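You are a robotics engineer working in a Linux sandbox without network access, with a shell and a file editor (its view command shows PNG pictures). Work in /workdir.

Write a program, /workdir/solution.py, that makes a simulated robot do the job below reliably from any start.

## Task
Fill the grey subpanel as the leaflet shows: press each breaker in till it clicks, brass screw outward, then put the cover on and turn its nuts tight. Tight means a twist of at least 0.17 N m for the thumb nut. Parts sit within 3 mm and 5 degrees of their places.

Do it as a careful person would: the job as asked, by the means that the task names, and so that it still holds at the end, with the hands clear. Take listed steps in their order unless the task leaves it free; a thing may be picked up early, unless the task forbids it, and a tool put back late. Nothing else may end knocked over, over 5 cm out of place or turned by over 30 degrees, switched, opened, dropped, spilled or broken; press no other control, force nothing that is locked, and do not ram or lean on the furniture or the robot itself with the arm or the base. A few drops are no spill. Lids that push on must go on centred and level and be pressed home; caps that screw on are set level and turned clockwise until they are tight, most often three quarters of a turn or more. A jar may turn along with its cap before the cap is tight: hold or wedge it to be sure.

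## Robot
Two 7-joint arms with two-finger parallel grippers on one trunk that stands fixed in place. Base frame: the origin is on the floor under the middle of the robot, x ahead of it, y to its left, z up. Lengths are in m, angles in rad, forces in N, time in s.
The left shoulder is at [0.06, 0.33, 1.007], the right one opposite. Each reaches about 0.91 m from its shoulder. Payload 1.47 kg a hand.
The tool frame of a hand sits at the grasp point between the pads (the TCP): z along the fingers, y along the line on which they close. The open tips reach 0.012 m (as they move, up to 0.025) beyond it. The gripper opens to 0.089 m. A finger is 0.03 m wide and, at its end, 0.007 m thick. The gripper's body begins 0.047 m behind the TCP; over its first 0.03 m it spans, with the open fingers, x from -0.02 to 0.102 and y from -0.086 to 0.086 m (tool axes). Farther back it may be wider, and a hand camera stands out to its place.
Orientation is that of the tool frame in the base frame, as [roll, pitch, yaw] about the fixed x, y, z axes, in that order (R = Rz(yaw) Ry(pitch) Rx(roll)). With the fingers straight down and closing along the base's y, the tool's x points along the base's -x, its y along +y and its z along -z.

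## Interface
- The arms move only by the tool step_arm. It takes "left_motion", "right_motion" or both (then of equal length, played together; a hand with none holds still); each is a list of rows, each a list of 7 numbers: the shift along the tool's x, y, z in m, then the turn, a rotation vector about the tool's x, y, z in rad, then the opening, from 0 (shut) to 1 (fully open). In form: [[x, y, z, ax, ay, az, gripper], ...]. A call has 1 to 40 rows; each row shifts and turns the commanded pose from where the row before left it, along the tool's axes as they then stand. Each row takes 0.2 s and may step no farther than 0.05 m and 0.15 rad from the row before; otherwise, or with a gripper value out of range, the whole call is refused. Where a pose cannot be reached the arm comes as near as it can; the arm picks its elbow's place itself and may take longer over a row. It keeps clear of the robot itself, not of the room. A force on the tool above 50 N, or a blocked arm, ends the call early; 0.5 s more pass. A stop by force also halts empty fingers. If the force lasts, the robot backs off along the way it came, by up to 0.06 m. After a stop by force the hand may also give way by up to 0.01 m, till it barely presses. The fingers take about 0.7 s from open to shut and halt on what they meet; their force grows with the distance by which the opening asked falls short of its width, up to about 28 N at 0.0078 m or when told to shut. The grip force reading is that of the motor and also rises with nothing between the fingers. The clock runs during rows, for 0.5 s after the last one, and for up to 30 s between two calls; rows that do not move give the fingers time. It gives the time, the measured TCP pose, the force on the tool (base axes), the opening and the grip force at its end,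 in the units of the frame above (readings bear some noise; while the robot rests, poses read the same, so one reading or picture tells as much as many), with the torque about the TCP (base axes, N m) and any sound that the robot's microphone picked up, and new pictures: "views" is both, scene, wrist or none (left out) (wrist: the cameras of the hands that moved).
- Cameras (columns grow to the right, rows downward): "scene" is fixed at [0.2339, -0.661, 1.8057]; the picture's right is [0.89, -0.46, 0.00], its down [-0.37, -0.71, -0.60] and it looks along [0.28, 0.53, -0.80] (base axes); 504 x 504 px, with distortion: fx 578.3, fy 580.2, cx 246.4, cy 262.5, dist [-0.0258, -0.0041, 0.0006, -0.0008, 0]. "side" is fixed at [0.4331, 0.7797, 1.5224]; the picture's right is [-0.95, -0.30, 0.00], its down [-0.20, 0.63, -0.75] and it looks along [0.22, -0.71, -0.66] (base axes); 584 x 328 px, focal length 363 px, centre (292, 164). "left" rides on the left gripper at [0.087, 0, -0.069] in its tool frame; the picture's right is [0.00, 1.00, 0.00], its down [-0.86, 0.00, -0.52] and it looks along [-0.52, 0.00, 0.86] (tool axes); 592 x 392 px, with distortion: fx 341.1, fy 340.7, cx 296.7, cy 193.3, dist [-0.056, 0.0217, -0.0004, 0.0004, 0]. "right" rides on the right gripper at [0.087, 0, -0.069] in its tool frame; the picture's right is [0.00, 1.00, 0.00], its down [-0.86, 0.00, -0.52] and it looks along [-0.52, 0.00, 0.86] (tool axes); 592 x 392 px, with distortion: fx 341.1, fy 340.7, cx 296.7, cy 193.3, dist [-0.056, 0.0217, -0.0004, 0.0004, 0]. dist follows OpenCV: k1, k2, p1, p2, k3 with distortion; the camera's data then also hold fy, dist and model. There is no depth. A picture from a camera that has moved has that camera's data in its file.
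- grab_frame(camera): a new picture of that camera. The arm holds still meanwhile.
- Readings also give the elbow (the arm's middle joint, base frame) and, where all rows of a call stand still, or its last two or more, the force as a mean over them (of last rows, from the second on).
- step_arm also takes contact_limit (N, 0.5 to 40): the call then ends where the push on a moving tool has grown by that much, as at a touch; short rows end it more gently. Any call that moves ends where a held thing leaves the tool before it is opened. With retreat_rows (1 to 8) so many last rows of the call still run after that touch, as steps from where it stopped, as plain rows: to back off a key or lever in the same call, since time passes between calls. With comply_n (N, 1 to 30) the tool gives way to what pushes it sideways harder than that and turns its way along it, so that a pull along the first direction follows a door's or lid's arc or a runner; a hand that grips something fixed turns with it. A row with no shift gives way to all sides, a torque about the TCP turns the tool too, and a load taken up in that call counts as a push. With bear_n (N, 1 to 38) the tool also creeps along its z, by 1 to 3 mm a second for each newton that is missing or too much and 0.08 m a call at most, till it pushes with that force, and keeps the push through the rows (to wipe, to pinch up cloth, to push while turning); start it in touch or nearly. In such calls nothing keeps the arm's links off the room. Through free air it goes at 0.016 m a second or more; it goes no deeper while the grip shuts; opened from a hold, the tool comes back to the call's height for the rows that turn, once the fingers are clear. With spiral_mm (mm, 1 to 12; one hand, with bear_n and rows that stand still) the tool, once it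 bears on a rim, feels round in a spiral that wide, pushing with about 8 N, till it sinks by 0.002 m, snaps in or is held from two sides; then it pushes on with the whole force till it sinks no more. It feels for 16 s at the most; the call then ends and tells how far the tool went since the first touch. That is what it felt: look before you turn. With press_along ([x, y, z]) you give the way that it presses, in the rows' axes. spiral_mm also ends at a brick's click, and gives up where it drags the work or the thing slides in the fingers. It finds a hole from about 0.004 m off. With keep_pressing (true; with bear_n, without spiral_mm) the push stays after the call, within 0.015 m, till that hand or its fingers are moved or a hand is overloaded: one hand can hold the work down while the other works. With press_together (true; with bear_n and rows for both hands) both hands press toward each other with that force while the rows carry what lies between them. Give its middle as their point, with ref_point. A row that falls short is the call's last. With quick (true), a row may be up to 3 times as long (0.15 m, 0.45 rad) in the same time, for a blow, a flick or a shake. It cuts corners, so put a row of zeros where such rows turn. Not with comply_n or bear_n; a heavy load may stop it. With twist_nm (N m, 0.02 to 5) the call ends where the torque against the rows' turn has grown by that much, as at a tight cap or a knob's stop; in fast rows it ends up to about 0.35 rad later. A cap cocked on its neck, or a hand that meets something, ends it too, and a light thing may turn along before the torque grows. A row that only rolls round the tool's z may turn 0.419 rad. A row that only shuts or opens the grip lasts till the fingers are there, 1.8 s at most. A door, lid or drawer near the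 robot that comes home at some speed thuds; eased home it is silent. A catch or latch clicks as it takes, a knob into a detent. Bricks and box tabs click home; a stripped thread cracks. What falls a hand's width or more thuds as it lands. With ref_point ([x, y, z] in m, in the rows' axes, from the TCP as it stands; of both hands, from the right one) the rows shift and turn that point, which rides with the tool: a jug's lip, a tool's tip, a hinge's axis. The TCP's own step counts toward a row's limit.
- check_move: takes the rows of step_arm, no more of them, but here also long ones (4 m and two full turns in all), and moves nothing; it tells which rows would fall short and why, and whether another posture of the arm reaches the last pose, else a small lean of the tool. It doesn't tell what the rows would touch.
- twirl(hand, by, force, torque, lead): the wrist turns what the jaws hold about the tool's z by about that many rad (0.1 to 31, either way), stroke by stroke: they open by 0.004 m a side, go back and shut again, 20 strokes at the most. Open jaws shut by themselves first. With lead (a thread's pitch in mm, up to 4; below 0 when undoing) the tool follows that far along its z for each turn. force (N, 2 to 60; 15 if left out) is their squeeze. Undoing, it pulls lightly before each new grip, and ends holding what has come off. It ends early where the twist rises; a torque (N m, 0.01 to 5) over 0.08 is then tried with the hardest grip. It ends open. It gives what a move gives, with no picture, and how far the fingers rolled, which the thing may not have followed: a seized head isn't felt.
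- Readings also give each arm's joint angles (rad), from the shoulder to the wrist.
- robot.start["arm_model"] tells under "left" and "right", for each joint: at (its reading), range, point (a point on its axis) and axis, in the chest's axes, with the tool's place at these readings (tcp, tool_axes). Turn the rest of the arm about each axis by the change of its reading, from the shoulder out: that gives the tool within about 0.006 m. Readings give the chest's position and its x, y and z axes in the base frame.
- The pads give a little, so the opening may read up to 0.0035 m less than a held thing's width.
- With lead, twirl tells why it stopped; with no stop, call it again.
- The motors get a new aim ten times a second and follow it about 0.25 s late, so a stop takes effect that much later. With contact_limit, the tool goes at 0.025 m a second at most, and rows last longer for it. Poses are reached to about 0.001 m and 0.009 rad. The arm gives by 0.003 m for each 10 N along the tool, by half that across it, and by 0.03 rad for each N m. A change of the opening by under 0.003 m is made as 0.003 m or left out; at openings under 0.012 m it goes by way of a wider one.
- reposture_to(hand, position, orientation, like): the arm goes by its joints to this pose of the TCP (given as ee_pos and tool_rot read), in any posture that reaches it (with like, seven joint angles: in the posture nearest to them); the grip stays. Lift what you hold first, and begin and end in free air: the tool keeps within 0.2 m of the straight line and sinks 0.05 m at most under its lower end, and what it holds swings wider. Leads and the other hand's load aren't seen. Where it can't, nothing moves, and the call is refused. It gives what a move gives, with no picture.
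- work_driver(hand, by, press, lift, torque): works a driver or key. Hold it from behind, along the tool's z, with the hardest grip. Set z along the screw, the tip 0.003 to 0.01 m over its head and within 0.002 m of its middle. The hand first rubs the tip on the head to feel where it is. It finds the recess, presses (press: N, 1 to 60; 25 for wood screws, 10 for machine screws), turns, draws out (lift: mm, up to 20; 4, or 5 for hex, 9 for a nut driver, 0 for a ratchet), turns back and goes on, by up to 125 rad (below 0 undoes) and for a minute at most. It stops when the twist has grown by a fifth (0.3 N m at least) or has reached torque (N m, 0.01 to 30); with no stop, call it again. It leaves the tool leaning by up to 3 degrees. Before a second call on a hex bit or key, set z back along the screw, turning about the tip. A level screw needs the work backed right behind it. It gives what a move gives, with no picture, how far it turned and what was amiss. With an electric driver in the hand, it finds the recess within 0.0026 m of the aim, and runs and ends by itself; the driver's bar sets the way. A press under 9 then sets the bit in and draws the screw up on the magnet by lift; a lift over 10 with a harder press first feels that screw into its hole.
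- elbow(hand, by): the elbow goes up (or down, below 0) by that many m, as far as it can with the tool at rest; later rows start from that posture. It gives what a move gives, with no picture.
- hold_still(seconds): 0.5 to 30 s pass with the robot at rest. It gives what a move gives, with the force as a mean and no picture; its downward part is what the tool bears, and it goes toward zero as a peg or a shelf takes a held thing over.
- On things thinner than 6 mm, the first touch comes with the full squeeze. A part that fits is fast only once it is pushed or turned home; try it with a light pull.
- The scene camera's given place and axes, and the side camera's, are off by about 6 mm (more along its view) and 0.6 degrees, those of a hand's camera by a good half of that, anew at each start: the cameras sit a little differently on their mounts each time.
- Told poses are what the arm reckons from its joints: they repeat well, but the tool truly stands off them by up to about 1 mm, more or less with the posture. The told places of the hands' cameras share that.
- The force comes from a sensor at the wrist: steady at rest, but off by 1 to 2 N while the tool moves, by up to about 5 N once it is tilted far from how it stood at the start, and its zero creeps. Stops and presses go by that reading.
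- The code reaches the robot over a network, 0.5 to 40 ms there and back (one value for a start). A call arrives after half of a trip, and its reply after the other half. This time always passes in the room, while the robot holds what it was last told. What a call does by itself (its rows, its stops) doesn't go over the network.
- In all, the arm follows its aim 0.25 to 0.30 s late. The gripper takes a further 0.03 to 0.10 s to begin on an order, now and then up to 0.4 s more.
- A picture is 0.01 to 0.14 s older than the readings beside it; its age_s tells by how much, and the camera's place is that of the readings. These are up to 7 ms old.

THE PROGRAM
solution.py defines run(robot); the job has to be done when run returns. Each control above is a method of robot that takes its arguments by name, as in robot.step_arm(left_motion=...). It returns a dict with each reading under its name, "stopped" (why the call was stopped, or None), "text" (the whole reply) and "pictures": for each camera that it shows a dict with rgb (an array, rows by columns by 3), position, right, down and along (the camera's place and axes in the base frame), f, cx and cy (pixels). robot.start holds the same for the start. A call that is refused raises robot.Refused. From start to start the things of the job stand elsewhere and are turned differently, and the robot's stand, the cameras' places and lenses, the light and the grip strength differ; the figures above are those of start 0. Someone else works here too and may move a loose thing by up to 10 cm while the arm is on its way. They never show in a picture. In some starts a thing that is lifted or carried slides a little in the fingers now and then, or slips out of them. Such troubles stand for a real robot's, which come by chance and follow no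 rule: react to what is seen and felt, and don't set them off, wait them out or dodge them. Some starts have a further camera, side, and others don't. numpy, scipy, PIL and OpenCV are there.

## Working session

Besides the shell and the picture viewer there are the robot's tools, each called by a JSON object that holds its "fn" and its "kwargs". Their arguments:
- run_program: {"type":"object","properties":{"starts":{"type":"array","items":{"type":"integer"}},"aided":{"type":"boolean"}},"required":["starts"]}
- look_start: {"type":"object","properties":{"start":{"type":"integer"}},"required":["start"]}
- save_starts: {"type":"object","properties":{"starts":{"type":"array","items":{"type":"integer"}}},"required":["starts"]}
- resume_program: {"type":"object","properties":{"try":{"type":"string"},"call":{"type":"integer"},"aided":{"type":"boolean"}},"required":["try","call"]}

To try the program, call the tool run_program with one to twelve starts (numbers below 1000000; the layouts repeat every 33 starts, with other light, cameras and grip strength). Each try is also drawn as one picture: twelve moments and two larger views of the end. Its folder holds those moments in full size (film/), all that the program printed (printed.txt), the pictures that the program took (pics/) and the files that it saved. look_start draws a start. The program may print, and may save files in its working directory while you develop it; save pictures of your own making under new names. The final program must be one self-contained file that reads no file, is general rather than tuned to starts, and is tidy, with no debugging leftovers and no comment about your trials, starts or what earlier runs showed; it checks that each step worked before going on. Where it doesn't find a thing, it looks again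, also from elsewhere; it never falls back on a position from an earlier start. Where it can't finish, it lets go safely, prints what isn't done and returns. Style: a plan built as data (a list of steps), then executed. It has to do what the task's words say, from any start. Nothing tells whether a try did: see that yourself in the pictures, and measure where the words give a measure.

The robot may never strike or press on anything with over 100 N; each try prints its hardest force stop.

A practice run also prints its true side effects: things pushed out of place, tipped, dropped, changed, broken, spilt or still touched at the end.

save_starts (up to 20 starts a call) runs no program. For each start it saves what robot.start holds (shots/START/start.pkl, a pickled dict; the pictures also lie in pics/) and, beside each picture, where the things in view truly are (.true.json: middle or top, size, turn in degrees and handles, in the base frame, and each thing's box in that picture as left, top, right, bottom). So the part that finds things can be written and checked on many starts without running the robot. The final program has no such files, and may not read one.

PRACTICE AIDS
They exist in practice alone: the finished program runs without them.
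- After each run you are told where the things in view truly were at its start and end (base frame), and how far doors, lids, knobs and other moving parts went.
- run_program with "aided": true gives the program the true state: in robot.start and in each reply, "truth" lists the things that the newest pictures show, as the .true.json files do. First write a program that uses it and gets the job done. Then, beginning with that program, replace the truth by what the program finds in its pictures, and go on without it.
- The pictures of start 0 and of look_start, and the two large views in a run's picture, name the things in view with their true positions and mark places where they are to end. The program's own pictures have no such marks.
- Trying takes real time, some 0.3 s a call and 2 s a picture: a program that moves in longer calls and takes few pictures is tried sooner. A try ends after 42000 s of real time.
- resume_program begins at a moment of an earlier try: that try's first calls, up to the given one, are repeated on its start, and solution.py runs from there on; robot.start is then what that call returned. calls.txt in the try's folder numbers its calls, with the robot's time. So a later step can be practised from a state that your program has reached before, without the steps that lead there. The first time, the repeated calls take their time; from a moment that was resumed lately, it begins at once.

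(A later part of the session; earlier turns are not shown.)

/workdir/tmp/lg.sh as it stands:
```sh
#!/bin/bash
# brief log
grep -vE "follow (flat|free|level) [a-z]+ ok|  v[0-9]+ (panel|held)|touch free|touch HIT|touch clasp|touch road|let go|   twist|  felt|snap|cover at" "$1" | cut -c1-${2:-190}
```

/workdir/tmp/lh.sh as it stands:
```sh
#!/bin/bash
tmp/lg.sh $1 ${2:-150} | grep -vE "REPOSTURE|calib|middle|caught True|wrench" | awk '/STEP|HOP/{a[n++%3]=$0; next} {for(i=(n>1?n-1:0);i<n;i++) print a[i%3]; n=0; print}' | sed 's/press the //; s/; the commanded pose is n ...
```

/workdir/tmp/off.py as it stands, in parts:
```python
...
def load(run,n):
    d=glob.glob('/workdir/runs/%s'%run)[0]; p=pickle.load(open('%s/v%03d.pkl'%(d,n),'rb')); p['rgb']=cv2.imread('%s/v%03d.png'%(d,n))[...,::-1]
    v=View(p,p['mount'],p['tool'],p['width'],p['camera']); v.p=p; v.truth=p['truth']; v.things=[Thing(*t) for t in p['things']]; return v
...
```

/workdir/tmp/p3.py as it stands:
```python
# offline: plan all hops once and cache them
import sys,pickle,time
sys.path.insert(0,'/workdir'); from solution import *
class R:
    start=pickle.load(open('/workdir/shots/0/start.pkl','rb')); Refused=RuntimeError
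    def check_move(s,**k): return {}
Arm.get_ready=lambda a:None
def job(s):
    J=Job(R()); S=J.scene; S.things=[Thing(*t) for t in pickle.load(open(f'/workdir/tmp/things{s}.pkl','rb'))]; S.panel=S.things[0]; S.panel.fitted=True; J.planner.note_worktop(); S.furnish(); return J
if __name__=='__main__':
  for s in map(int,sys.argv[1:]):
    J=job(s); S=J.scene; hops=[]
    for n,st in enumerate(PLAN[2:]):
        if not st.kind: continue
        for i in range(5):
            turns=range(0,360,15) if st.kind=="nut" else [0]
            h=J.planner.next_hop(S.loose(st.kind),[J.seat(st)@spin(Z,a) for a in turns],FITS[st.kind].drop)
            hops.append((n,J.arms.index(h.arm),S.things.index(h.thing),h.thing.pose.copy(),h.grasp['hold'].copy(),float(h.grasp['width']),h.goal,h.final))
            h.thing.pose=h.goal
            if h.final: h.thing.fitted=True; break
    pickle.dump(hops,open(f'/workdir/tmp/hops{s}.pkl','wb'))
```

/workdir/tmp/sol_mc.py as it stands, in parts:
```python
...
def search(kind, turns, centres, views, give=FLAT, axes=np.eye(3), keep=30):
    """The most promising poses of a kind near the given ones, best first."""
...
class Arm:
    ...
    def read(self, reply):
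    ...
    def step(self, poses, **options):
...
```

{"fn": "run_program", "kwargs": {"starts": [307,308,310,311,312,313], "aided": true}}

```text
start 307: the program ran to its end; ended at 2836 s after 1692 calls; force stops 0; side effects: none; picture: runs/037_start307/film.png
truly, at the start (base frame, m): main breaker middle [0.604, 0.275, 0.776], turned -94.0 degrees; red breaker middle [0.697, -0.319, 0.775], turned -86.0 degrees; red breaker middle [0.813, -0.399, 0.775], turned -118.0 degrees; blue breaker middle [0.741, -0.206, 0.775], turned -103.0 degrees; white breaker middle [0.696, -0.381, 0.775], turned -106.0 degrees; blue breaker middle [0.767, -0.262, 0.775], turned -96.0 degrees; blue breaker middle [0.593, -0.315, 0.775], turned -84.0 degrees; blue breaker middle [0.69, -0.444, 0.775], turned -73.0 degrees; red breaker middle [0.618, -0.19, 0.775], turned -103.0 degrees; double breaker middle [0.579, 0.186, 0.776], turned -113.0 degrees; white breaker middle [0.594, -0.377, 0.775], turned -97.0 degrees; red breaker middle [0.583, -0.254, 0.775], turned -100.0 degrees; double breaker middle [0.56, 0.399, 0.776], turned -100.0 degrees; panel cover middle [0.77, 0.302, 0.767], turned -90.0 degrees; thumb nut middle [0.532, 0.052, 0.747], turned -102.0 degrees; thumb nut middle [0.561, -0.011, 0.747], turned -78.0 degrees
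truly, at the end (base frame, m): main breaker middle [0.676, 0.056, 0.786], turned -90.0 degrees; red breaker middle [0.754, -0.058, 0.786], turned 90.0 degrees; red breaker middle [0.676, 0.018, 0.786], turned -90.0 degrees; blue breaker middle [0.675, -0.033, 0.786], turned -91.0 degrees; white breaker middle [0.754, -0.033, 0.786], turned 90.0 degrees; blue breaker middle [0.675, -0.084, 0.786], turned -90.0 degrees; blue breaker middle [0.755, 0.069, 0.786], turned 90.0 degrees; blue breaker middle [0.675, -0.109, 0.786], turned -90.0 degrees; red breaker middle [0.755, 0.043, 0.786], turned 90.0 degrees; double breaker middle [0.754, -0.097, 0.786], turned 90.0 degrees; white breaker middle [0.675, -0.058, 0.786], turned -90.0 degrees; red breaker middle [0.675, -0.008, 0.786], turned -90.0 degrees; double breaker middle [0.755, 0.005, 0.786], turned 90.0 degrees; panel cover middle [0.715, -0.02, 0.816], turned -90.0 degrees; thumb nut middle [0.81, 0.1, 0.813], turned -87.0 degrees; thumb nut middle [0.62, 0.1, 0.813], turned -83.0 degrees
undone 0

start 308: the program ran to its end; ended at 2224 s after 1323 calls; force stops 0; side effects: none; picture: runs/037_start308/film.png
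truly, at the start (base frame, m): main breaker middle [0.592, 0.289, 0.776], turned -82.0 degrees; red breaker middle [0.805, -0.227, 0.775], turned -112.0 degrees; red breaker middle [0.807, -0.366, 0.775], turned -66.0 degrees; blue breaker middle [0.709, -0.194, 0.775], turned -98.0 degrees; white breaker middle [0.699, -0.347, 0.775], turned -89.0 degrees; blue breaker middle [0.734, -0.297, 0.775], turned -90.0 degrees; blue breaker middle [0.579, -0.315, 0.775], turned -94.0 degrees; blue breaker middle [0.685, -0.425, 0.775], turned -69.0 degrees; red breaker middle [0.614, -0.189, 0.775], turned -88.0 degrees; double breaker middle [0.594, 0.161, 0.776], turned -74.0 degrees; white breaker middle [0.572, -0.405, 0.775], turned -77.0 degrees; red breaker middle [0.675, -0.248, 0.775], turned -97.0 degrees; double breaker middle [0.58, 0.376, 0.776], turned -117.0 degrees; panel cover middle [0.77, 0.302, 0.767], turned -90.0 degrees; thumb nut middle [0.558, 0.051, 0.747], turned -100.0 degrees; thumb nut middle [0.564, 0.011, 0.747], turned -84.0 degrees
truly, at the end (base frame, m): main breaker middle [0.675, 0.056, 0.786], turned -90.0 degrees; red breaker middle [0.675, 0.018, 0.786], turned -90.0 degrees; red breaker middle [0.675, -0.007, 0.786], turned -90.0 degrees; blue breaker middle [0.675, -0.033, 0.786], turned -90.0 degrees; white breaker middle [0.755, -0.033, 0.786], turned 90.0 degrees; blue breaker middle [0.755, 0.069, 0.786], turned 90.0 degrees; blue breaker middle [0.675, -0.084, 0.786], turned -90.0 degrees; blue breaker middle [0.675, -0.109, 0.786], turned -90.0 degrees; red breaker middle [0.755, -0.058, 0.786], turned 90.0 degrees; double breaker middle [0.755, 0.005, 0.786], turned 90.0 degrees; white breaker middle [0.675, -0.058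, 0.786], turned -90.0 degrees; red breaker middle [0.755, 0.043, 0.786], turned 90.0 degrees; double breaker middle [0.755, -0.096, 0.786], turned 90.0 degrees; panel cover middle [0.716, -0.02, 0.816], turned -90.0 degrees; thumb nut middle [0.81, 0.1, 0.813], turned -105.0 degrees; thumb nut middle [0.62, 0.1, 0.813], turned -82.0 degrees
undone 0

start 310: the program ran to its end; ended at 2408 s after 1534 calls; force stops 0; side effects: none; picture: runs/037_start310/film.png
truly, at the start (base frame, m): main breaker middle [0.593, 0.284, 0.776], turned -91.0 degrees; red breaker middle [0.743, -0.306, 0.775], turned -76.0 degrees; red breaker middle [0.814, -0.38, 0.775], turned -97.0 degrees; blue breaker middle [0.753, -0.209, 0.775], turned -97.0 degrees; white breaker middle [0.718, -0.398, 0.775], turned -78.0 degrees; blue breaker middle [0.705, -0.255, 0.775], turned -90.0 degrees; blue breaker middle [0.604, -0.308, 0.775], turned -75.0 degrees; blue breaker middle [0.633, -0.461, 0.775], turned -99.0 degrees; red breaker middle [0.618, -0.2, 0.775], turned -71.0 degrees; double breaker middle [0.591, 0.206, 0.776], turned -73.0 degrees; white breaker middle [0.62, -0.408, 0.775], turned -83.0 degrees; red breaker middle [0.595, -0.255, 0.775], turned -90.0 degrees; double breaker middle [0.566, 0.406, 0.776], turned -116.0 degrees; panel cover middle [0.77, 0.302, 0.767], turned -90.0 degrees; thumb nut middle [0.54, 0.058, 0.747], turned -75.0 degrees; thumb nut middle [0.551, 0.109, 0.747], turned -114.0 degrees
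truly, at the end (base frame, m): main breaker middle [0.676, 0.056, 0.786], turned -90.0 degrees; red breaker middle [0.755, 0.043, 0.786], turned 90.0 degrees; red breaker middle [0.676, 0.018, 0.786], turned -90.0 degrees; blue breaker middle [0.675, -0.109, 0.786], turned -90.0 degrees; white breaker middle [0.754, -0.033, 0.786], turned 90.0 degrees; blue breaker middle [0.755, 0.069, 0.786], turned 90.0 degrees; blue breaker middle [0.675, -0.033, 0.786], turned -90.0 degrees; blue breaker middle [0.675, -0.084, 0.786], turned -90.0 degrees; red breaker middle [0.675, -0.008, 0.786], turned -90.0 degrees; double breaker middle [0.754, -0.097, 0.786], turned 90.0 degrees; white breaker middle [0.675, -0.058, 0.786], turned -90.0 degrees; red breaker middle [0.754, -0.058, 0.786], turned 90.0 degrees; double breaker middle [0.755, 0.005, 0.786], turned 90.0 degrees; panel cover middle [0.716, -0.021, 0.816], turned -90.0 degrees; thumb nut middle [0.81, 0.1, 0.813], turned -66.0 degrees; thumb nut middle [0.62, 0.1, 0.813], turned -107.0 degrees
undone 0

start 311: the program ran to its end; ended at 2389 s after 1399 calls; force stops 0; side effects: none; picture: runs/037_start311/film.png
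truly, at the start (base frame, m): main breaker middle [0.573, 0.292, 0.776], turned -88.0 degrees; red breaker middle [0.759, -0.317, 0.775], turned -102.0 degrees; red breaker middle [0.703, -0.439, 0.775], turned -74.0 degrees; blue breaker middle [0.692, -0.208, 0.775], turned -89.0 degrees; white breaker middle [0.705, -0.377, 0.775], turned -76.0 degrees; blue breaker middle [0.812, -0.256, 0.775], turned -106.0 degrees; blue breaker middle [0.62, -0.313, 0.775], turned -80.0 degrees; blue breaker middle [0.576, -0.442, 0.775], turned -95.0 degrees; red breaker middle [0.599, -0.204, 0.775], turned -78.0 degrees; double breaker middle [0.58, 0.213, 0.776], turned -71.0 degrees; white breaker middle [0.585, -0.369, 0.775], turned -101.0 degrees; red breaker middle [0.571, -0.262, 0.775], turned -83.0 degrees; double breaker middle [0.568, 0.389, 0.776], turned -123.0 degrees; panel cover middle [0.77, 0.302, 0.767], turned -90.0 degrees; thumb nut middle [0.564, 0.082, 0.747], turned -102.0 degrees; thumb nut middle [0.556, 0.031, 0.747], turned -66.0 degrees
truly, at the end (base frame, m): main breaker middle [0.676, 0.056, 0.786], turned -90.0 degrees; red breaker middle [0.755, 0.043, 0.786], turned 90.0 degrees; red breaker middle [0.754, -0.058, 0.786], turned 90.0 degrees; blue breaker middle [0.675, -0.033, 0.786], turned -90.0 degrees; white breaker middle [0.754, -0.033, 0.786], turned 90.0 degrees; blue breaker middle [0.675, -0.109, 0.786], turned -90.0 degrees; blue breaker middle [0.755, 0.069, 0.786], turned 90.0 degrees; blue breaker middle [0.675, -0.084, 0.786], turned -90.0 degrees; red breaker middle [0.676, 0.018, 0.786], turned -90.0 degrees; double breaker middle [0.754, -0.097, 0.786], turned 90.0 degrees; white breaker middle [0.675, -0.058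, 0.786], turned -90.0 degrees; red breaker middle [0.675, -0.008, 0.786], turned -90.0 degrees; double breaker middle [0.755, 0.005, 0.786], turned 90.0 degrees; panel cover middle [0.716, -0.022, 0.816], turned -90.0 degrees; thumb nut middle [0.62, 0.1, 0.813], turned -104.0 degrees; thumb nut middle [0.62, -0.14, 0.813], turned -91.0 degrees
undone 0

start 312: the program ran to its end; ended at 2185 s after 1335 calls; force stops 0; side effects: none; picture: runs/037_start312/film.png
truly, at the start (base frame, m): main breaker middle [0.578, 0.282, 0.776], turned -95.0 degrees; red breaker middle [0.756, -0.295, 0.775], turned -90.0 degrees; red breaker middle [0.816, -0.357, 0.775], turned -69.0 degrees; blue breaker middle [0.805, -0.221, 0.775], turned -76.0 degrees; white breaker middle [0.687, -0.39, 0.775], turned -81.0 degrees; blue breaker middle [0.69, -0.207, 0.775], turned -102.0 degrees; blue breaker middle [0.599, -0.304, 0.775], turned -100.0 degrees; blue breaker middle [0.573, -0.422, 0.775], turned -110.0 degrees; red breaker middle [0.563, -0.189, 0.775], turned -114.0 degrees; double breaker middle [0.596, 0.174, 0.776], turned -113.0 degrees; white breaker middle [0.591, -0.359, 0.775], turned -86.0 degrees; red breaker middle [0.576, -0.255, 0.775], turned -91.0 degrees; double breaker middle [0.571, 0.402, 0.776], turned -122.0 degrees; panel cover middle [0.77, 0.302, 0.767], turned -90.0 degrees; thumb nut middle [0.565, 0.105, 0.747], turned -86.0 degrees; thumb nut middle [0.562, 0.054, 0.747], turned -87.0 degrees
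truly, at the end (base frame, m): main breaker middle [0.676, 0.056, 0.786], turned -90.0 degrees; red breaker middle [0.754, -0.058, 0.786], turned 90.0 degrees; red breaker middle [0.676, 0.018, 0.786], turned -90.0 degrees; blue breaker middle [0.675, -0.084, 0.786], turned -90.0 degrees; white breaker middle [0.675, -0.058, 0.786], turned -90.0 degrees; blue breaker middle [0.755, 0.069, 0.786], turned 90.0 degrees; blue breaker middle [0.675, -0.033, 0.786], turned -90.0 degrees; blue breaker middle [0.675, -0.109, 0.786], turned -90.0 degrees; red breaker middle [0.755, 0.043, 0.786], turned 90.0 degrees; double breaker middle [0.754, -0.097, 0.786], turned 90.0 degrees; white breaker middle [0.754, -0.033, 0.786], turned 90.0 degrees; red breaker middle [0.675, -0.008, 0.786], turned -90.0 degrees; double breaker middle [0.755, 0.005, 0.786], turned 90.0 degrees; panel cover middle [0.716, -0.021, 0.816], turned -90.0 degrees; thumb nut middle [0.62, 0.1, 0.813], turned -99.0 degrees; thumb nut middle [0.81, 0.1, 0.813], turned -86.0 degrees
undone 0

start 313: the program ran to its end; ended at 2171 s after 1321 calls; force stops 0; side effects: none; picture: runs/037_start313/film.png
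truly, at the start (base frame, m): main breaker middle [0.568, 0.278, 0.776], turned -94.0 degrees; red breaker middle [0.81, -0.242, 0.775], turned -55.0 degrees; red breaker middle [0.775, -0.434, 0.775], turned -73.0 degrees; blue breaker middle [0.709, -0.2, 0.775], turned -87.0 degrees; white breaker middle [0.779, -0.339, 0.775], turned -60.0 degrees; blue breaker middle [0.705, -0.27, 0.775], turned -79.0 degrees; blue breaker middle [0.574, -0.316, 0.775], turned -85.0 degrees; blue breaker middle [0.623, -0.446, 0.775], turned -103.0 degrees; red breaker middle [0.586, -0.173, 0.775], turned -107.0 degrees; double breaker middle [0.575, 0.151, 0.776], turned -82.0 degrees; white breaker middle [0.64, -0.374, 0.775], turned -80.0 degrees; red breaker middle [0.603, -0.252, 0.775], turned -68.0 degrees; double breaker middle [0.59, 0.38, 0.776], turned -103.0 degrees; panel cover middle [0.77, 0.302, 0.767], turned -90.0 degrees; thumb nut middle [0.568, 0.086, 0.747], turned -117.0 degrees; thumb nut middle [0.558, 0.004, 0.747], turned -83.0 degrees
truly, at the end (base frame, m): main breaker middle [0.676, 0.056, 0.786], turned -90.0 degrees; red breaker middle [0.676, 0.018, 0.786], turned -90.0 degrees; red breaker middle [0.675, -0.008, 0.786], turned -90.0 degrees; blue breaker middle [0.675, -0.109, 0.786], turned -90.0 degrees; white breaker middle [0.675, -0.058, 0.786], turned -90.0 degrees; blue breaker middle [0.755, 0.069, 0.786], turned 90.0 degrees; blue breaker middle [0.675, -0.084, 0.786], turned -90.0 degrees; blue breaker middle [0.675, -0.033, 0.786], turned -90.0 degrees; red breaker middle [0.755, 0.043, 0.786], turned 90.0 degrees; double breaker middle [0.755, 0.005, 0.786], turned 90.0 degrees; white breaker middle [0.754, -0.033,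 0.786], turned 90.0 degrees; red breaker middle [0.754, -0.058, 0.786], turned 90.0 degrees; double breaker middle [0.754, -0.097, 0.786], turned 90.0 degrees; panel cover middle [0.715, -0.02, 0.816], turned -90.0 degrees; thumb nut middle [0.62, 0.1, 0.813], turned -143.0 degrees; thumb nut middle [0.62, -0.14, 0.813], turned -108.0 degrees
undone 0
```

```bash
cd /workdir; for s in 307 308 310 311 312 313; do echo "== $s"; tmp/lh.sh runs/037_start$s/log.txt 150 | grep -E "LOST|SLID|END|: |DRAG|SHORT|check|REFUSED|found|!" | grep -v "left the tool$" | cut -c1-135| head -40; done
```

```text
== 307
  294 c145   v35 SLID double [ 0.3  0.  -3.7  0.2  1.2  0.1] e0.90 c0.79 s0.34 tilt 1.5 truth[0.5 0.2 0. ] tilt 1
  309 c159   v37 SLID double [-0.1  0.  -2.2 -0.   2.  -0.1] e0.89 c0.86 s0.35 tilt 2.3 truth[0.3 0.5 0.1] tilt 2
  595 c359   LOST red at [ 584.1 -253.7  807. ] w 24.8>22.3 g 0.0 stopped in row 4 (right hand): the held thing left the tool;
red breaker into slot 4 of the near row: the red slipped from the fingers
  618 c369   v67 found red [ 567.4 -249.3  775.5] tilt 0 trust 0.85/0.6 truth[-0.4 -0.7  0.5] tilt 0 real 1124
  666 c377   v70 found red [ 567.3 -249.5  775.6] tilt 0 trust 0.87/0.6 truth[-0.3 -0.5  0.4] tilt 0 real 1190
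  827 c470   v84 SLID blue [ 0.6 -0.3 -1.8 -1.6  0.2  0.1] e0.94 c0.95 s0.23 tilt 1.9 truth[-0.1  0.2 -0.8] tilt 2
  918 c529   LOST blue at [ 767.  -262.1  806.2] w 24.8>22.3 g 0.0 stopped in row 4 (right hand): the held thing left the tool;
blue breaker into slot 7 of the near row: the blue slipped from the fingers
  934 c537   v95 found blue [ 765.4 -261.6  775.5] tilt 0 trust 0.89/0.6 truth[-0.4 -0.4  0.5] tilt 0 real 1539
  978 c545   v98 found blue [ 765.1 -261.5  775.4] tilt 0 trust 0.89/0.6 truth[-0.1 -0.5  0.6] tilt 0 real 1603
 1023 c557   v100 SLID blue [-0.6  0.1 -5.9 -0.   2.6 -0.1] e0.90 c0.96 s0.23 tilt 2.7 truth[ 0.  -0.3 -0.3] tilt 3
blue breaker into slot 5 of the near row: the blue does not sit on its seat
 1109 c621   v112 found blue [674.6 -46.1 786.2] tilt 27 trust 0.83/0.7 truth[ 0.4  0.1 -0.2] tilt 27 real 1791
 1158 c629   v115 found blue [674.6 -46.1 786.1] tilt 27 trust 0.85/0.7 truth[ 0.4  0.1 -0.1] tilt 27 real 1860
blue breaker into slot 5 of the near row: the blue does not sit on its seat
 1252 c676   v124 found blue [675.3 -33.5 786.5] tilt 0 trust 0.83/0.6 truth[-0.3  0.5  0.5] tilt 0 real 1983
 1293 c682   v127 found blue [675.3 -33.7 786.6] tilt 0 trust 0.82/0.6 truth[-0.3  0.7  0.4] tilt 0 real 2041
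put the cover on: the cover slipped from the fingers
 1583 c861   v153 found cover [772.6 300.1 766.8] tilt 0 trust 0.90/0.6 truth[0.4 0.9 0.2] tilt 0 real 2383
 2836 c1692 END [] 0 drift [0.3 0.5 1.3] real 4022 cpu 545 rss 571
== 308
  291 c164   LOST double at [599.3 230.8 805.6] w 50.1>47.2 g 0.0 stopped in row 17 (left hand): the held thing left the tool;
double breaker into slot 7 of the far row: the double slipped from the fingers
  315 c174   v40 found double [577.9 237.  775.3] tilt 0 trust 0.83/0.6 truth[0.1 0.  0.7] tilt 0 real 796
  364 c182   v43 found double [578.1 237.1 775.1] tilt 0 trust 0.85/0.6 truth[-0.1 -0.1  0.9] tilt 0 real 863
blue breaker into slot 1 of the far row: the blue does not sit on its seat
  831 c485   v90 found blue [755.1  68.4 786.3] tilt 0 trust 0.76/0.6 truth[-0.1  0.6  0.7] tilt 0 real 1490
  876 c493   v93 found blue [755.   68.5 786.4] tilt 0 trust 0.78/0.6 truth[0.  0.5 0.6] tilt 0 real 1553
  940 c516   v96 SLID blue [-0.3  0.3 -6.7 -0.   2.  -0. ] e0.92 c0.89 s0.29 tilt 1.7 truth[-0.6 -1.4 -0.5] tilt 2
 2224 c1323 END [] 0 drift [0.3 0.6 1.4] real 3269 cpu 435 rss 570
== 310
blue breaker into slot 8 of the near row: the blue does not sit on its seat
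  917 c595   v101 found blue [ 673.4 -125.   785.1] tilt 38 trust 0.92/0.7 truth[ 1.6  0.  -0.1] tilt 38 real 1584
  965 c603   v104 found blue [ 673.6 -124.9  785.4] tilt 38 trust 0.89/0.7 truth[ 1.4 -0.1 -0.4] tilt 38 real 1653
 2408 c1534 END [] 0 drift [0.3 0.7 1.4] real 3582 cpu 380 rss 566
== 311
  222 c103   LOST double at [618.5 280.  876.5] w 50.2>47.9 g 0.1 stopped in row 27 (left hand): the held thing left the tool;
double breaker into slot 3 of the far row: the double slipped from the fingers
  244 c112   v34 found double [612.2 287.4 775.4] tilt 0 trust 0.82/0.6 truth[-1.2 -0.4  0.6] tilt 0 real 686
  292 c120   v37 found double [612.1 287.5 775.3] tilt 0 trust 0.83/0.6 truth[-1.1 -0.5  0.7] tilt 0 real 750
  333 c127   LOST double at [612.  287.9 805.6] w 50.2>47.9 g 0.1 stopped in row 4 (left hand): the held thing left the tool; 
double breaker into slot 3 of the far row: the double slipped from the fingers
  351 c137   v41 found double [617.  286.9 775.6] tilt 0 trust 0.83/0.6 truth[-1.   0.1  0.4] tilt 0 real 835
  399 c145   v44 found double [616.8 286.8 775.3] tilt 0 trust 0.82/0.6 truth[-0.8  0.2  0.7] tilt 0 real 899
  522 c214   v52 SLID double [ 0.7 -0.2 -3.6 -0.1  2.9 -0.2] e0.97 c0.91 s0.25 tilt 2.8 truth[-1.  -0.2 -0.5] tilt 3
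 1239 c709   v127 SLID cover [ 0.5  7.9 -5.3 -0.4  0.2 -0.1] e0.72 c0.92 s0.25 tilt 0.4 truth[-0.9 -6.9  0.6] tilt 0
put the cover on: the cover does not sit on its seat
 1318 c779   v138 found cover [716.9 -21.6 816.5] tilt 0 trust 0.91/0.7 truth[-0.9 -0.4 -0.5] tilt 0 real 2082
turn nut 3 tight: the nut slipped from the fingers
 1844 c1071   v157 found nut [ 601.6 -211.4  747.4] tilt 0 trust 0.93/0.6 truth[18.4 71.4 65.6] tilt 0 real 2770
 1874 c1079   v160 found nut [ 601.6 -211.6  746.9] tilt 0 trust 0.94/0.6 truth[18.4 71.6 66.1] tilt 0 real 2799
 2389 c1399 END [] 0 drift [0.3 0.6 1.2] real 3463 cpu 460 rss 575
== 312
blue breaker into slot 1 of the far row: the blue slipped from the fingers
  652 c421   v76 found blue [ 681.9 -218.6  775.8] tilt 0 trust 0.89/0.6 truth[0.1 1.6 0.2] tilt 0 real 1195
  701 c429   v79 found blue [ 681.8 -218.4  775.9] tilt 0 trust 0.85/0.6 truth[0.2 1.4 0.1] tilt 0 real 1261
blue breaker into slot 7 of the near row: the blue slipped from the fingers
  824 c483   v89 found blue [ 670.2 -222.1  775.2] tilt 0 trust 0.87/0.6 truth[0.8 1.1 0.8] tilt 0 real 1425
  869 c491   v92 found blue [ 670.3 -222.1  775.5] tilt 0 trust 0.87/0.6 truth[0.7 1.1 0.5] tilt 0 real 1487
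 2185 c1335 END [] 0 drift [0.3 0.6 1.2] real 3210 cpu 398 rss 565
== 313
double breaker into slot 7 of the far row: things do not lie as they did
  332 c164   v43 found double [591.5 237.5 774.9] tilt 0 trust 0.91/0.6 truth[ 0.5 -0.5  1.1] tilt 0 real 782
  380 c172   v46 found double [591.5 237.4 775.7] tilt 0 trust 0.91/0.6 truth[ 0.5 -0.4  0.3] tilt 0 real 844
 2171 c1321 END [] 0 drift [0.3 0.6 1.2] real 3167 cpu 354 rss 566
```

```bash
cd /workdir; cat tmp/mc2.out; pgrep -f mc2.py; cat > tmp/mc3.py <<'EOF'
import pickle,numpy as np,collections
r=pickle.load(open('/workdir/tmp/mc2.pkl','rb')); print(len(r))
def zone(x):
    s,n,kind,final,high,c,e,t,off,oth,op,ep=x
    z='panel' if op else 'left' if c[1]>0.1 else 'front' if c[1]>-0.15 else 'right<.3' if c[1]>-0.3 else 'right<.38' if c[1]>-.38 else 'outer'
    return ('nut' if kind=='nut' else '2p' if kind in('main','double') else '1p','high' if high else 'low',z)
g=collections.defaultdict(list)
for x in r: g[zone(x)].append(x)
for k in sorted(g):
    v=g[k]; print('%-28s n%5d off %3d (%.1f%%) toppled %.2f others %.2f inpanel %.2f dist50/90 %s'%(k,len(v),sum(bool(x[8]) for x in v),100*np.mean([bool(x[8]) for x in v]),np.mean([x[7]>30 for x in v]),np.mean([x[9] for x in v]),np.mean([x[11] for x in v]),np.percentile([np.linalg.norm((x[5]-x[6])[:2])*1e3 for x in v],[50,90]).round()))
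print('overall per drop %.2f%%'%(100*np.mean([bool(x[8]) for x in r])))
EOF
python tmp/mc3.py
```

```text
7884
('1p', 'high', 'left')       n   52 off   1 (1.9%) toppled 0.62 others 0.00 inpanel 0.02 dist50/90 [36. 63.]
('1p', 'high', 'outer')      n   38 off   3 (7.9%) toppled 0.50 others 0.08 inpanel 0.00 dist50/90 [18. 66.]
('1p', 'high', 'panel')      n 1127 off   0 (0.0%) toppled 0.70 others 0.00 inpanel 0.97 dist50/90 [38. 68.]
('1p', 'high', 'right<.3')   n  982 off   2 (0.2%) toppled 0.63 others 0.15 inpanel 0.06 dist50/90 [36. 88.]
('1p', 'high', 'right<.38')  n   75 off   2 (2.7%) toppled 0.65 others 0.25 inpanel 0.00 dist50/90 [ 42. 116.]
('1p', 'low', 'left')        n  125 off   0 (0.0%) toppled 0.27 others 0.00 inpanel 0.00 dist50/90 [ 3. 39.]
('1p', 'low', 'outer')       n  133 off   0 (0.0%) toppled 0.26 others 0.04 inpanel 0.00 dist50/90 [ 6. 46.]
('1p', 'low', 'right<.3')    n 1779 off   0 (0.0%) toppled 0.33 others 0.03 inpanel 0.00 dist50/90 [ 5. 46.]
('1p', 'low', 'right<.38')   n  549 off   0 (0.0%) toppled 0.34 others 0.02 inpanel 0.00 dist50/90 [ 6. 48.]
('2p', 'high', 'left')       n  359 off   0 (0.0%) toppled 0.47 others 0.00 inpanel 0.04 dist50/90 [23. 66.]
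('2p', 'high', 'panel')      n  281 off   0 (0.0%) toppled 0.62 others 0.00 inpanel 0.90 dist50/90 [ 57. 107.]
('2p', 'low', 'left')        n  944 off   0 (0.0%) toppled 0.01 others 0.00 inpanel 0.00 dist50/90 [2. 7.]
('nut', 'high', 'left')      n  153 off   1 (0.7%) toppled 0.80 others 0.00 inpanel 0.01 dist50/90 [23. 72.]
('nut', 'high', 'panel')     n  101 off   6 (5.9%) toppled 0.88 others 0.00 inpanel 0.28 dist50/90 [ 70. 148.]
('nut', 'high', 'right<.3')  n  195 off   0 (0.0%) toppled 0.74 others 0.00 inpanel 0.01 dist50/90 [24. 81.]
('nut', 'low', 'front')      n  317 off   3 (0.9%) toppled 0.66 others 0.01 inpanel 0.00 dist50/90 [15. 40.]
('nut', 'low', 'left')       n  375 off   1 (0.3%) toppled 0.66 others 0.00 inpanel 0.00 dist50/90 [14. 37.]
('nut', 'low', 'right<.3')   n  299 off   0 (0.0%) toppled 0.64 others 0.00 inpanel 0.00 dist50/90 [14. 36.]
overall per drop 0.24%
```

```bash
cd /workdir; show(){ n=$(grep -n "$2" runs/037_start$1/log.txt | sed -n "${5:-1}p" | cut -d: -f1); echo "== $1"; sed -n "$((n-$3)),$((n+$4))p" runs/037_start$1/log.txt | cut -c1-200; }; show 307 "does not sit" 19 0 1; show 307 "does not sit" 19 0 2; show 310 "does not sit" 19 0; show 308 "does not sit" 6 0;
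```

```text
== 307
 1053 c582   snap after F [-0.1  1.8 20.8] now [-4.2  0.1 27.1]
 1054 c583 STEP press the blue breaker into slot 5 of the near row real 1690
 1054 c584  HOP blue [ 741.6 -205.2  776.6] tilt 0 right final c1.7 w25/34 lean 25>25 wind -28>-30 slack 121>128
 1059 c587   v105 follow flat blue ok [-0.   0.  -0.4 -0.   0.  -0. ] e0.86 c0.81 s0.37  truth[-0.6 -0.8 -1.2] tilt 0
 1062 c588   touch free [ 0.1 -0.2  0.2] F [-0.6  1.7  0.9]  q [ 26  42 -16  94  -2  23  31]
 1065 c590   touch clasp w 24.8 open 22.8 g 17.1
 1065 c590   touch road 13 18 rise at [ 701.6 -225.2  829.2]
 1073 c595   v106 held blue [ 0.7  0.1 -0.2 -0.1  0.  -0.2] e0.92 c0.86 s0.26 tilt 0.1 truth[-0.2  0.1 -1. ] tilt 0
 1073 c595   v106 panel [ 0.1 -0.2 -0.   0.1  0.   0. ] e0.91
 1082 c603   touch free [ 0.3 -0.6 -0.7] F [-0.1  1.6 -0.4] seat[ 0.1  0.8 53.3  0.2 -0.3 -0.5] q [ 37  34 -11  95 -11  31  38]
 1082 c604   v107 held blue [-0.4  0.1 -0.1 -0.1  0.   0. ] e0.91 c0.86 s0.26 tilt 0.4 truth[ 0.  -0.6 -0.3] tilt 0
 1082 c604   v107 panel [ 0.1 -0.1 -0.   0.1  0.   0. ] e0.92
 1087 c608   touch free [ 0.1  0.4 -0.6] F [-0.2  1.9 -0.4] seat[-0.2 -0.4 30.5  0.1  0.1  0.1] q [ 37  36 -11  96 -12  27  38]
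 1088 c609   v108 held blue [ 0.4 -0.1  0.2 -0.1  0.1 -0. ] e0.85 c0.83 s0.26 tilt 0.1 truth[-0.6 -0.6 -0.4] tilt 0
 1088 c609   v108 panel [0.2 0.  0.2 0.2 0.  0. ] e0.85
 1090 c611   let go seat [ 0.3  0.  30.9 -0.2 -0.   0. ] F [-0.3  1.5 -0.7]
 1094 c615   v109 panel [-0.  -0.1  0.   0.1  0.   0. ] e0.83
 1094 c615   v109 follow free blue ok [ -7.5 -23.6 -13.6  -3.3  -4.3  -0.4] e0.64 c0.93 s0.28  truth[ 6.3 10.3 12.2] tilt 27
 1094 c615   forget blue [668.7 -56.3 773.8] truth[ 6.3 10.3 12.2] tilt 27
press the blue breaker into slot 5 of the near row: the blue does not sit on its seat
== 307
 1198 c634   v116 follow flat nut ok [ 0.2 -0.9  0.   0.  -0.  -2. ] e0.96 c0.99 s0.22  truth[ -7.6 102.3  -1.4] tilt 0
 1202 c637   touch free [-0.2 -0.8 -0.1] F [-0.3  1.   0.2]  q [ 24  52   5  66  20  53 -75]
 1209 c644   touch clasp w 40.0 open 38.0 g 17.1
 1209 c644   touch road 7 7 rise at [674.3 -46.8 836.1]
 1216 c649   v117 held blue [ 0.3 -0.2  0.3 -0.  -0.  -0.2] e0.90 c0.79 s0.19 tilt 0.2 truth[ 0.8  1.2 -0.9] tilt 0
 1216 c649   v117 panel [-0.1 -0.   0.3  0.  -0.1  0. ] e0.92
 1220 c652   touch free [0.3 0.3 0.2] F [-0.2  0.7 -0.6] seat[-0.1 -0.1 54.2  0.1 -0.1 -0.2] q [   5   45   19   80   47   50 -102]
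 1221 c653   v118 held blue [-0.2 -0.1 -0.1 -0.  -0.1  0.1] e0.72 c0.78 s0.19 tilt 0.2 truth[ 0.4  1.6 -2.8] tilt 2
 1221 c653   v118 panel [-0.2  0.2  0.3  0.1 -0.  -0. ] e0.92
 1224 c654   touch free [-0.1 -0.  -0.6] F [ 0.4 -0.4 -0.5] seat[ 0.2  0.5 13.5  0.3 -0.  -0. ] q [   4   49   20   80   48   47 -106]
 1225 c655   v119 held blue [ 0.2 -0.1 -0.2 -0.   0.1 -0. ] e0.82 c0.85 s0.19 tilt 0.3 truth[ 0.7  1.1 -2.3] tilt 1
 1225 c655   v119 panel [-0.2  0.3  0.4  0.1 -0.2  0. ] e0.91
 1229 c659   touch free [0.1 0.4 0.9] F [-0.1 -0.8 -0.1] seat[-0.4 -0.4  6.6 -0.1  0.2  0.1] q [   4   49   20   81   48   46 -107]
 1230 c660   v120 held blue [-0.4  0.3 -0.4 -0.1 -0.1 -0. ] e0.81 c0.82 s0.19 tilt 0.2 truth[ 1.1  0.8 -2.2] tilt 0
 1230 c660   v120 panel [-0.3  0.5  0.2  0.1 -0.2  0. ] e0.89
 1235 c666   let go seat [ 0.1  0.4  6.6  0.   0.  -0. ] F [-1.7 -0.4 -0.9]
 1239 c670   v121 panel [ 0.1  0.5  0.4  0.1 -0.1 -0. ] e0.91
 1239 c670   v121 follow free blue ok [-1.5 -1.1 -6.8  0.4  2.3 -0.6] e0.74 c0.99 s0.29 seat[ 3.4  0.9 -7.  -0.4 -2.2 -0.6] truth[1.4 1.4 6.7] tilt 0
 1239 c670   forget blue [673.6 -34.4 780.3] truth[1.4 1.4 6.7] tilt 0
press the blue breaker into slot 5 of the near row: the blue does not sit on its seat
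== 310
  853 c550   snap after F [-0.2 -0.7 19.8] now [-5.1 -2.5 25.2]
  854 c551 STEP press the blue breaker into slot 8 of the near row real 1466
  854 c552  HOP blue [ 752.3 -209.1  775.2] tilt 0 right final c1.7 w25/34 lean 25>25 wind -20>-23 slack 115>163
  859 c555   v94 follow flat blue ok [-0.   0.3 -0.2 -0.   0.  -0.1] e0.93 c0.76 s0.37  truth[ 0.7 -0.1  0. ] tilt 0
  862 c556   touch free [-1.  -1.   0.2] F [-0.7 -0.8 -0.6]  q [ 37  48 -32  91  28  25   3]
  864 c559   touch clasp w 24.8 open 22.8 g 17.5
  864 c559   touch road 9 13 rise at [ 702.3 -218.9  828.5]
  872 c564   v95 held blue [ 0.3 -0.1 -0.1 -0.2  0.1 -0.1] e0.96 c0.87 s0.26 tilt 0.2 truth[ 0.8 -1.   0.9] tilt 0
  872 c564   v95 panel [-0.1  0.1 -0.2  0.   0.2  0.1] e0.81
  880 c571   touch free [ 0.1 -0.2 -0.7] F [-0.6 -1.2 -2. ] seat[ 0.   0.3 53.3 -0.   0.1  0.3] q [ 54  33 -36 105  19  26  10]
  880 c572   v96 held blue [-0.1 -0.   0.1 -0.1  0.1 -0.1] e0.92 c0.87 s0.27 tilt 0.3 truth[ 1.3 -0.8  0.1] tilt 0
  880 c572   v96 panel [ 0.   0.2 -0.2  0.1  0.2  0. ] e0.82
  888 c580   touch free [ 0.1 -0.4  0.6] F [-0.6 -0.6 -1.5] seat[ 0.2  0.5 30.9  0.1 -0.1  0.2] q [ 54  35 -35 105  22  23   8]
  889 c581   v97 held blue [-0.3 -0.1  0.  -0.1  0.   0. ] e0.93 c0.85 s0.26 tilt 0.5 truth[ 1.6 -1.1  0.2] tilt 0
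  889 c581   v97 panel [-0.3  0.3 -0.2  0.1  0.2  0.1] e0.85
  892 c583   let go seat [ 0.   0.  30.7 -0.   0.3 -0.3] F [-0.7 -0.9 -1.6]
  895 c587   v98 panel [ 0.   0.  -0.1  0.   0.2  0.1] e0.83
  895 c587   v98 follow free blue ok [-1.7 -6.1 -1.2 -6.8 -4.5  1.4] e0.59 c0.68 s0.51 seat[-0.8 10.  -1.   6.8  4.5  1.4] truth[  2.3 -10.3   0.1] tilt 38
  895 c587   forget blue [ 672.7 -114.7  784.9] truth[  2.3 -10.3   0.1] tilt 38
press the blue breaker into slot 8 of the near row: the blue does not sit on its seat
== 308
  807 c473   v86 held blue [-0.  -0.1  0.1  0.  -0.2  0. ] e0.87 c0.90 s0.22 tilt 0.4 truth[-0.7 -0.5 -1.1] tilt 0
  807 c473   v86 panel [-0.1  0.   0.1 -0.   0.1  0. ] e0.88
  808 c474   let go seat [ 0.1 -0.1 24.4  0.2 -0.1  0.1] F [-0.7  0.7 -0.2]
  812 c478   v87 panel [ 0.1  0.2  0.1 -0.   0.1  0. ] e0.91
  812 c478   v87 follow free blue ok [ 0.5 -2.   1.1 -4.6  0.5  0.3] e0.78 c0.90 s0.34 seat[-0.  -5.   1.3 -4.6  0.4  0.3] truth[-0.4  1.5 -1.3] tilt 0
  812 c478   forget blue [755.4  67.5 788.3] truth[-0.4  1.5 -1.3] tilt 0
press the blue breaker into slot 1 of the far row: the blue does not sit on its seat
```

```bash
cd /workdir; show(){ n=$(grep -n "$2" runs/037_start$1/log.txt | sed -n "${5:-1}p" | cut -d: -f1); echo "== $1"; sed -n "$((n-$3)),$((n+$4))p" runs/037_start$1/log.txt | cut -c1-200; }; show 311 "does not sit" 36 0; show 312 "slipped" 5 5 1; show 313 "do not lie" 12 0
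```

```text
== 311
 1213 c695 STEP make sure that every breaker is latched real 1930
 1213 c695 STEP put the cover on real 1930
 1218 c697  HOP cover [771.1 301.6 766.7] tilt 0 left final c3.9 w12/32 lean 25>25 wind -97>-70 slack 9>24
 1223 c699   touch free [-1.  -0.6  0.8] F [-0.2 -0.5  0.2]  q [  -4   65   -7   38   31   81 -103]
 1224 c700   v126 follow flat cover ok [ 0.  -0.4 -0.1  0.1  0.1 -0. ] e0.83 c0.83 s0.36  truth[-1.2  0.8  0.3] tilt 0
 1229 c702   touch free [ 1.2 -0.  -1. ] F [-0.1 -0.4  0. ]  q [  -4   69   -6   40   31   76 -105]
 1230 c704   touch clasp w 11.9 open 0.0 g 27.6
 1230 c704   touch road 18 18 rise at [771.2 301.  825.3]
 1239 c709   v127 SLID cover [ 0.5  7.9 -5.3 -0.4  0.2 -0.1] e0.72 c0.92 s0.25 tilt 0.4 truth[-0.9 -6.9  0.6] tilt 0
 1239 c709   v127 panel [ 0.1 -0.   0.2 -0.1  0.1  0.1] e0.00
 1244 c714   touch free [-0.2 -0.3  0. ] F [ 0.  -0.5 -4.5] seat[-0.  -0.4 22.  -0.  -0.2 -0.1] q [ 24  58  -5  51  30  64 -79]
 1245 c715   v128 held cover [ 0.1 -1.3 -0.4  0.  -0.   0. ] e0.71 c0.92 s0.25 tilt 0.4 truth[-1.1 -6.2  0.3] tilt 0
 1245 c715   v128 panel [ 0.3 -0.2  0.1 -0.  -0.1  0. ] e0.00
 1250 c719   touch HIT [-0.1  0.1 20.6] F [ 0.  -0.9 -2.4] seat[ 0.   0.  14.6 -0.1 -0.2  0. ] q [ 26  58  -8  51  33  64 -81]
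 1252 c721   v129 held cover [-0.3 -1.1  0.1  0.2  0.4 -0.2] e0.71 c0.91 s0.25 tilt 0.3 truth[-0.9 -4.6 -0.1] tilt 0
 1252 c721   v129 panel [ 0.1 -0.2  0.2 -0.  -0.   0. ] e0.00
 1259 c727   touch HIT [ 0.5 -0.3 20.5] F [-0.3 -0.3 -2.6] seat[ 0.4 -0.3 14.5 -0.   0.2 -0.1] q [ 25  58  -7  52  32  64 -81]
 1260 c729   v130 held cover [ 0.1 -0.6 -0.   0.2 -0.1 -0. ] e0.73 c0.91 s0.25 tilt 0.1 truth[-1.3 -4.3  0.4] tilt 0
 1260 c729   v130 panel [ 0.2 -0.2  0.  -0.  -0.   0. ] e0.00
 1268 c737   touch HIT [ 0.2 -0.8 20.8] F [ 0.1 -0.4 -2.8] seat[ 1.1 -0.7 14.8  0.1  0.  -0.1] q [ 25  58  -7  52  32  64 -81]
 1270 c739   v131 held cover [-0.1  0.   0.2  0.1  0.  -0. ] e0.74 c0.91 s0.25 tilt 0.1 truth[-0.7 -4.6 -0. ] tilt 0
 1270 c739   v131 panel [ 0.1 -0.   0.2 -0.  -0.   0. ] e0.00
 1276 c745   touch HIT [ 0.5 -0.5 21. ] F [-0.4 -0.5 -2.2] seat[-0.4 -0.5 15.  -0.  -0.  -0.1] q [ 25  57  -6  53  32  63 -81]
 1278 c747   v132 held cover [ 0.1 -0.7  0.   0.1  0.2 -0.1] e0.73 c0.91 s0.26 tilt 0.2 truth[-1.2 -3.9  0.2] tilt 0
 1278 c747   v132 panel [ 0.2  0.   0.1  0.1 -0.1  0. ] e0.06
 1281 c749   touch HIT [ 0.5 -0.9 21. ] F [ 0.4 -0.8 -2.4] seat[ 0.4  0.1 15.   0.1  0.2 -0.1] q [ 25  57  -6  53  32  63 -81]
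 1283 c751   v133 held cover [-0.1 -1.1 -0.1  0.   0.  -0. ] e0.71 c0.89 s0.26 tilt 0.2 truth[-0.5 -2.   0.3] tilt 0
 1283 c751   v133 panel [ 0.1 -0.3  0.2  0.1 -0.1  0. ] e0.83
 1291 c759   touch HIT [ 0.5  0.  20.8] F [ 0.4 -0.4 -2.4] seat[ 0.6 -0.8 14.8  0.  -0.2 -0.1] q [ 25  57  -6  54  31  62 -81]
 1293 c761   v134 held cover [-0.1 -0.2 -0.1 -0.   0.2 -0. ] e0.71 c0.89 s0.26 tilt 0.2 truth[-1.2 -1.6  0.3] tilt 0
 1293 c761   v134 panel [ 0.1 -0.3  0.2 -0.1 -0.   0. ] e0.00
 1302 c769   touch HIT [ 0.  -0.2  5.7] F [-0.2 -0.2 -1.8] seat[ 0.8  0.8 -0.3  0.2  0.1 -0.1] q [ 24  58  -5  54  31  61 -82]
 1302 c769   let go seat [ 0.8  0.8 -0.3  0.2  0.1 -0.1] F [-0.2 -0.2 -1.8]
 1305 c773   v135 panel [-0.1  0.   0.3  0.1 -0.   0. ] e0.95
 1305 c773   v135 follow free cover ok [ 0.6 -1.9 -0.3  0.2  0.1 -0. ] e0.90 c0.91 s0.20 seat[ 0.9 -2.  -0.4  0.1  0.1 -0. ] truth[-0.5  0.5 -0.3] tilt 0
 1305 c773   forget cover [716.5 -22.5 816.3] truth[-0.5  0.5 -0.3] tilt 0
put the cover on: the cover does not sit on its seat
== 312
  626 c407   touch free [-0.4  0.4 -0.3] F [0.  0.3 0.5]  q [ 63  47 -50 110  56  18  -8]
  628 c409   touch clasp w 25.0 open 23.0 g 17.4
  628 c409   touch road 25 42 rise at [ 689.  -218.4  828.2]
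  634 c412    !  stopped in row 18 (right hand): the held thing left the tool; the commanded pose is now the measured one
  634 c412   LOST blue at [ 687.6 -218.3  854.3] w 25.0>22.2 g 0.0 stopped in row 18 (right hand): the held thing left the tool
press the blue breaker into slot 1 of the far row: the blue slipped from the fingers
  634 c412  RECOVER 1 v73
  636 c413   touch clasp w 0.0 open 0.0 g 20.5
  636 c413   forget blue [ 687.8 -218.2  854.1] truth[ -5.8   1.2 -78.1] tilt 0
  648 c419    REPOSTURE None right [  97.   32. -123.  122.   27.   78.  -37.] > [ 15. -17. -25. 124.  -7.  72.  -6.]
  652 c421   v76 found blue [ 681.9 -218.6  775.8] tilt 0 trust 0.89/0.6 truth[0.1 1.6 0.2] tilt 0 real 1195
== 313
  264 c133  HOP double [588.9 380.7 774.9] tilt 0 left stage [600. 178.] tilt 0 c8.0 w50/59 lean 25>25 wind -23>-69 slack 290>211
  272 c136   v37 follow flat double ok [-0.2  0.1  0.   0.   0.   0.1] e0.94 c0.79 s0.38  truth[ 1.3 -0.8  1.1] tilt 0
  277 c138   touch free [0.9 0.3 0.9] F [-0.1  0.5 -0.2]  q [ 24  20 -27 130  63  15 -72]
  280 c141   touch clasp w 50.3 open 48.0 g 16.5
  280 c141   touch road 0 18 rise at None
  288 c145   v38 held double [ 0.  -0.1 -0.   0.1  0.1  0.1] e0.91 c0.83 s0.30 tilt 0.2 truth[ 0.9 -0.1  0.6] tilt 0
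  291 c147   touch HIT [-0.1 -0.2  5.6] F [-0.3  0.1 -2.6] seat[-153.7  274.5  -11.     0.3   -0.1  105.2] q [  25   26  -17  115   50   40 -104]
  291 c147   let go seat [-153.7  274.5  -11.     0.3   -0.1  105.2] F [-0.3  0.1 -2.6]
  295 c151   v39 follow flat double ok [ 0.1  0.1 -0.5  0.   0.  -0.1] e0.81 c0.89 s0.38  truth[ 0.9 -0.1  1.2] tilt 0
  300 c153  HOP double [600.1 178.1 774.8] tilt 0 right final c2.4 w50/59 lean 30>30 wind 72>-23 slack 35>109
  306 c155   v40 follow flat double FAILED [0. 0. 0. 0. 0. 0.] e0.12 c0.01 s0.34  truth[-8.1 58.9  1.2] tilt 0
  306 c155   forget double [600.1 178.1 774.8] truth[-8.1 58.9  1.2] tilt 0
press the double breaker into slot 7 of the far row: things do not lie as they did
```

```bash
cd /workdir; cat > tmp/st4.py <<'EOF'
import glob,re,numpy as np,collections
rows=[]
for f in sorted(glob.glob('/workdir/runs/0[23]*/log.txt')):
    L=open(f).read().split('\n'); step=''
    for i,l in enumerate(L):
        if 'STEP' in l: step=l.split('STEP ')[1].split(' real')[0]
        if 'HOP' in l: hop=l
        m=re.search(r'let go seat \[(.*?)\]',l)
        if m and step.startswith('press'):
            v=np.array(m.group(1).split(),float)
            if abs(v[0])>5 or abs(v[1])>5: continue
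            nx=[x for x in L[i+1:i+6] if 'follow free' in x]
            if not nx: continue
            t=re.search(r'tilt (\d+)',nx[0]); bad=any('does not sit' in x for x in L[i+1:i+7])
            rows.append((f.split('/')[3],step.replace('press the ','').replace('breaker into slot ','').replace('of the ',''),v[2],int(t.group(1)) if t else -1,bad,re.search(r' w(\d+)/',hop).group(1),v))
for name,sel in (('shut',lambda r:r[0]<'036'),('eased',lambda r:r[0]>='036')):
    R=[r for r in rows if sel(r)]; print(name,len(R))
    for lo,hi in ((-5,3),(3,15),(15,23),(23,26),(26,29),(29,40)):
        q=[r for r in R if lo<=r[2]<hi]; print('  drop %d..%d n %d truly crooked %d flagged %d'%(lo,hi,len(q),sum(r[3]>3 for r in q),sum(r[4] for r in q)))
for r in rows:
    if r[3]>3: print(r[:6],r[6])
g=collections.defaultdict(list)
for r in rows:
    if r[0]>='028': g[r[1]].append((round(r[2]),r[5]))
for k,v in g.items(): print(k,' '.join('%d%s'%(a,'' if w in('25','50') else '/'+w) for a,w in v))
EOF
python tmp/st4.py
```

```text
shut 327
  drop -5..3 n 135 truly crooked 0 flagged 1
  drop 3..15 n 2 truly crooked 0 flagged 0
  drop 15..23 n 12 truly crooked 2 flagged 2
  drop 23..26 n 60 truly crooked 2 flagged 2
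  drop 26..29 n 78 truly crooked 1 flagged 2
  drop 29..40 n 39 truly crooked 3 flagged 3
eased 157
  drop -5..3 n 61 truly crooked 0 flagged 1
  drop 3..15 n 3 truly crooked 0 flagged 1
  drop 15..23 n 1 truly crooked 0 flagged 0
  drop 23..26 n 27 truly crooked 0 flagged 2
  drop 26..29 n 37 truly crooked 2 flagged 2
  drop 29..40 n 28 truly crooked 2 flagged 2
('020_start203', 'blue 8 near row', np.float64(22.6), 11, True, '25') [ 0.3  0.2 22.6  0.5 -0.2  0. ]
('023_start200', 'blue 5 near row', np.float64(29.0), 7, True, '25') [ 0.9  0.3 29.   0.5  0.1 -0. ]
('023_start201', 'blue 8 near row', np.float64(32.4), 28, True, '25') [-0.2 -0.2 32.4 -0.   0.1  0.2]
('027_start21', 'red 3 near row', np.float64(25.4), 5, True, '25') [ 0.3 -0.1 25.4  0.4  0.1 -0.6]
('027_start21', 'blue 8 near row', np.float64(31.9), 7, True, '25') [-0.9  0.1 31.9 -0.2  0.  -0.2]
('027_start22', 'blue 1 far row', np.float64(26.5), 40, True, '25') [-0.5  0.4 26.5  0.3 -0.2  0.2]
('027_start335', 'blue 5 near row', np.float64(22.4), 11, True, '25') [ 0.1 -0.6 22.4  0.2  0.4  0.4]
('028_start21', 'red 3 near row', np.float64(25.7), 11, True, '25') [-0.   0.2 25.7  0.2  0.2 -0.3]
('036_start200', 'blue 1 far row', np.float64(27.1), 6, True, '25') [-0.  -0.4 27.1  0.  -0.1 -0. ]
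('036_start301', 'red 2 far row', np.float64(26.6), 11, True, '25') [ 0.6 -0.2 26.6 -0.2  0.2  0.3]
('037_start307', 'blue 5 near row', np.float64(30.9), 27, True, '25') [ 0.3  0.  30.9 -0.2 -0.   0. ]
('037_start310', 'blue 8 near row', np.float64(30.7), 38, True, '25') [ 0.   0.  30.7 -0.   0.3 -0.3]
main 1 near row 0 0 0 0 0 0 0 0 0 0 0 0 0 0 1 1 0 0
double 3 far row 0 0 0 0 0 1 0 0 0 0 0 0 0 1 0 0 0 0
double 7 far row 0 0 0 0 0 1 0 0 0 0 0 0 0 0 0 0 0 1
red 2 far row 26 26 25 26 26 24 27 27 0/40 26 25 26 28 26 25 26 28 26 20
red 6 far row 24/76 26 25 24 26 26 26 26 26 25 26 24/76 25 25 25 26 24 25
red 4 near row 0 0 0 0 0 0 0 0 0 0 0 0 0 0 0 0 0 0
red 3 near row 26 0/40 29 31 29 31 30 32 28 31 28 32 26 32 28 29 31 29 30
blue 1 far row 26 26 25 26 26 24 27 8 25 26 28 26 26 25 24 26 28 27 25
blue 7 near row 0 0 0 0 0 0 0 0 0 0 0 0 0 1 1 0 0 0
blue 5 near row 27 0/40 24 33 31 28 31 25 30 28 32 28 31 7/40 30 28 29 28 29
blue 8 near row 32 30 29 26 29 29 33 31 29 29 29 29 31 9/40 28 30 29
white 5 far row 26 25 28 24 27 26 27 26 25 26 26 26 26 26 26 26
white 6 near row 32 26 29 26 30 30 32 29 32 30 28 30 28 33 28 26
```

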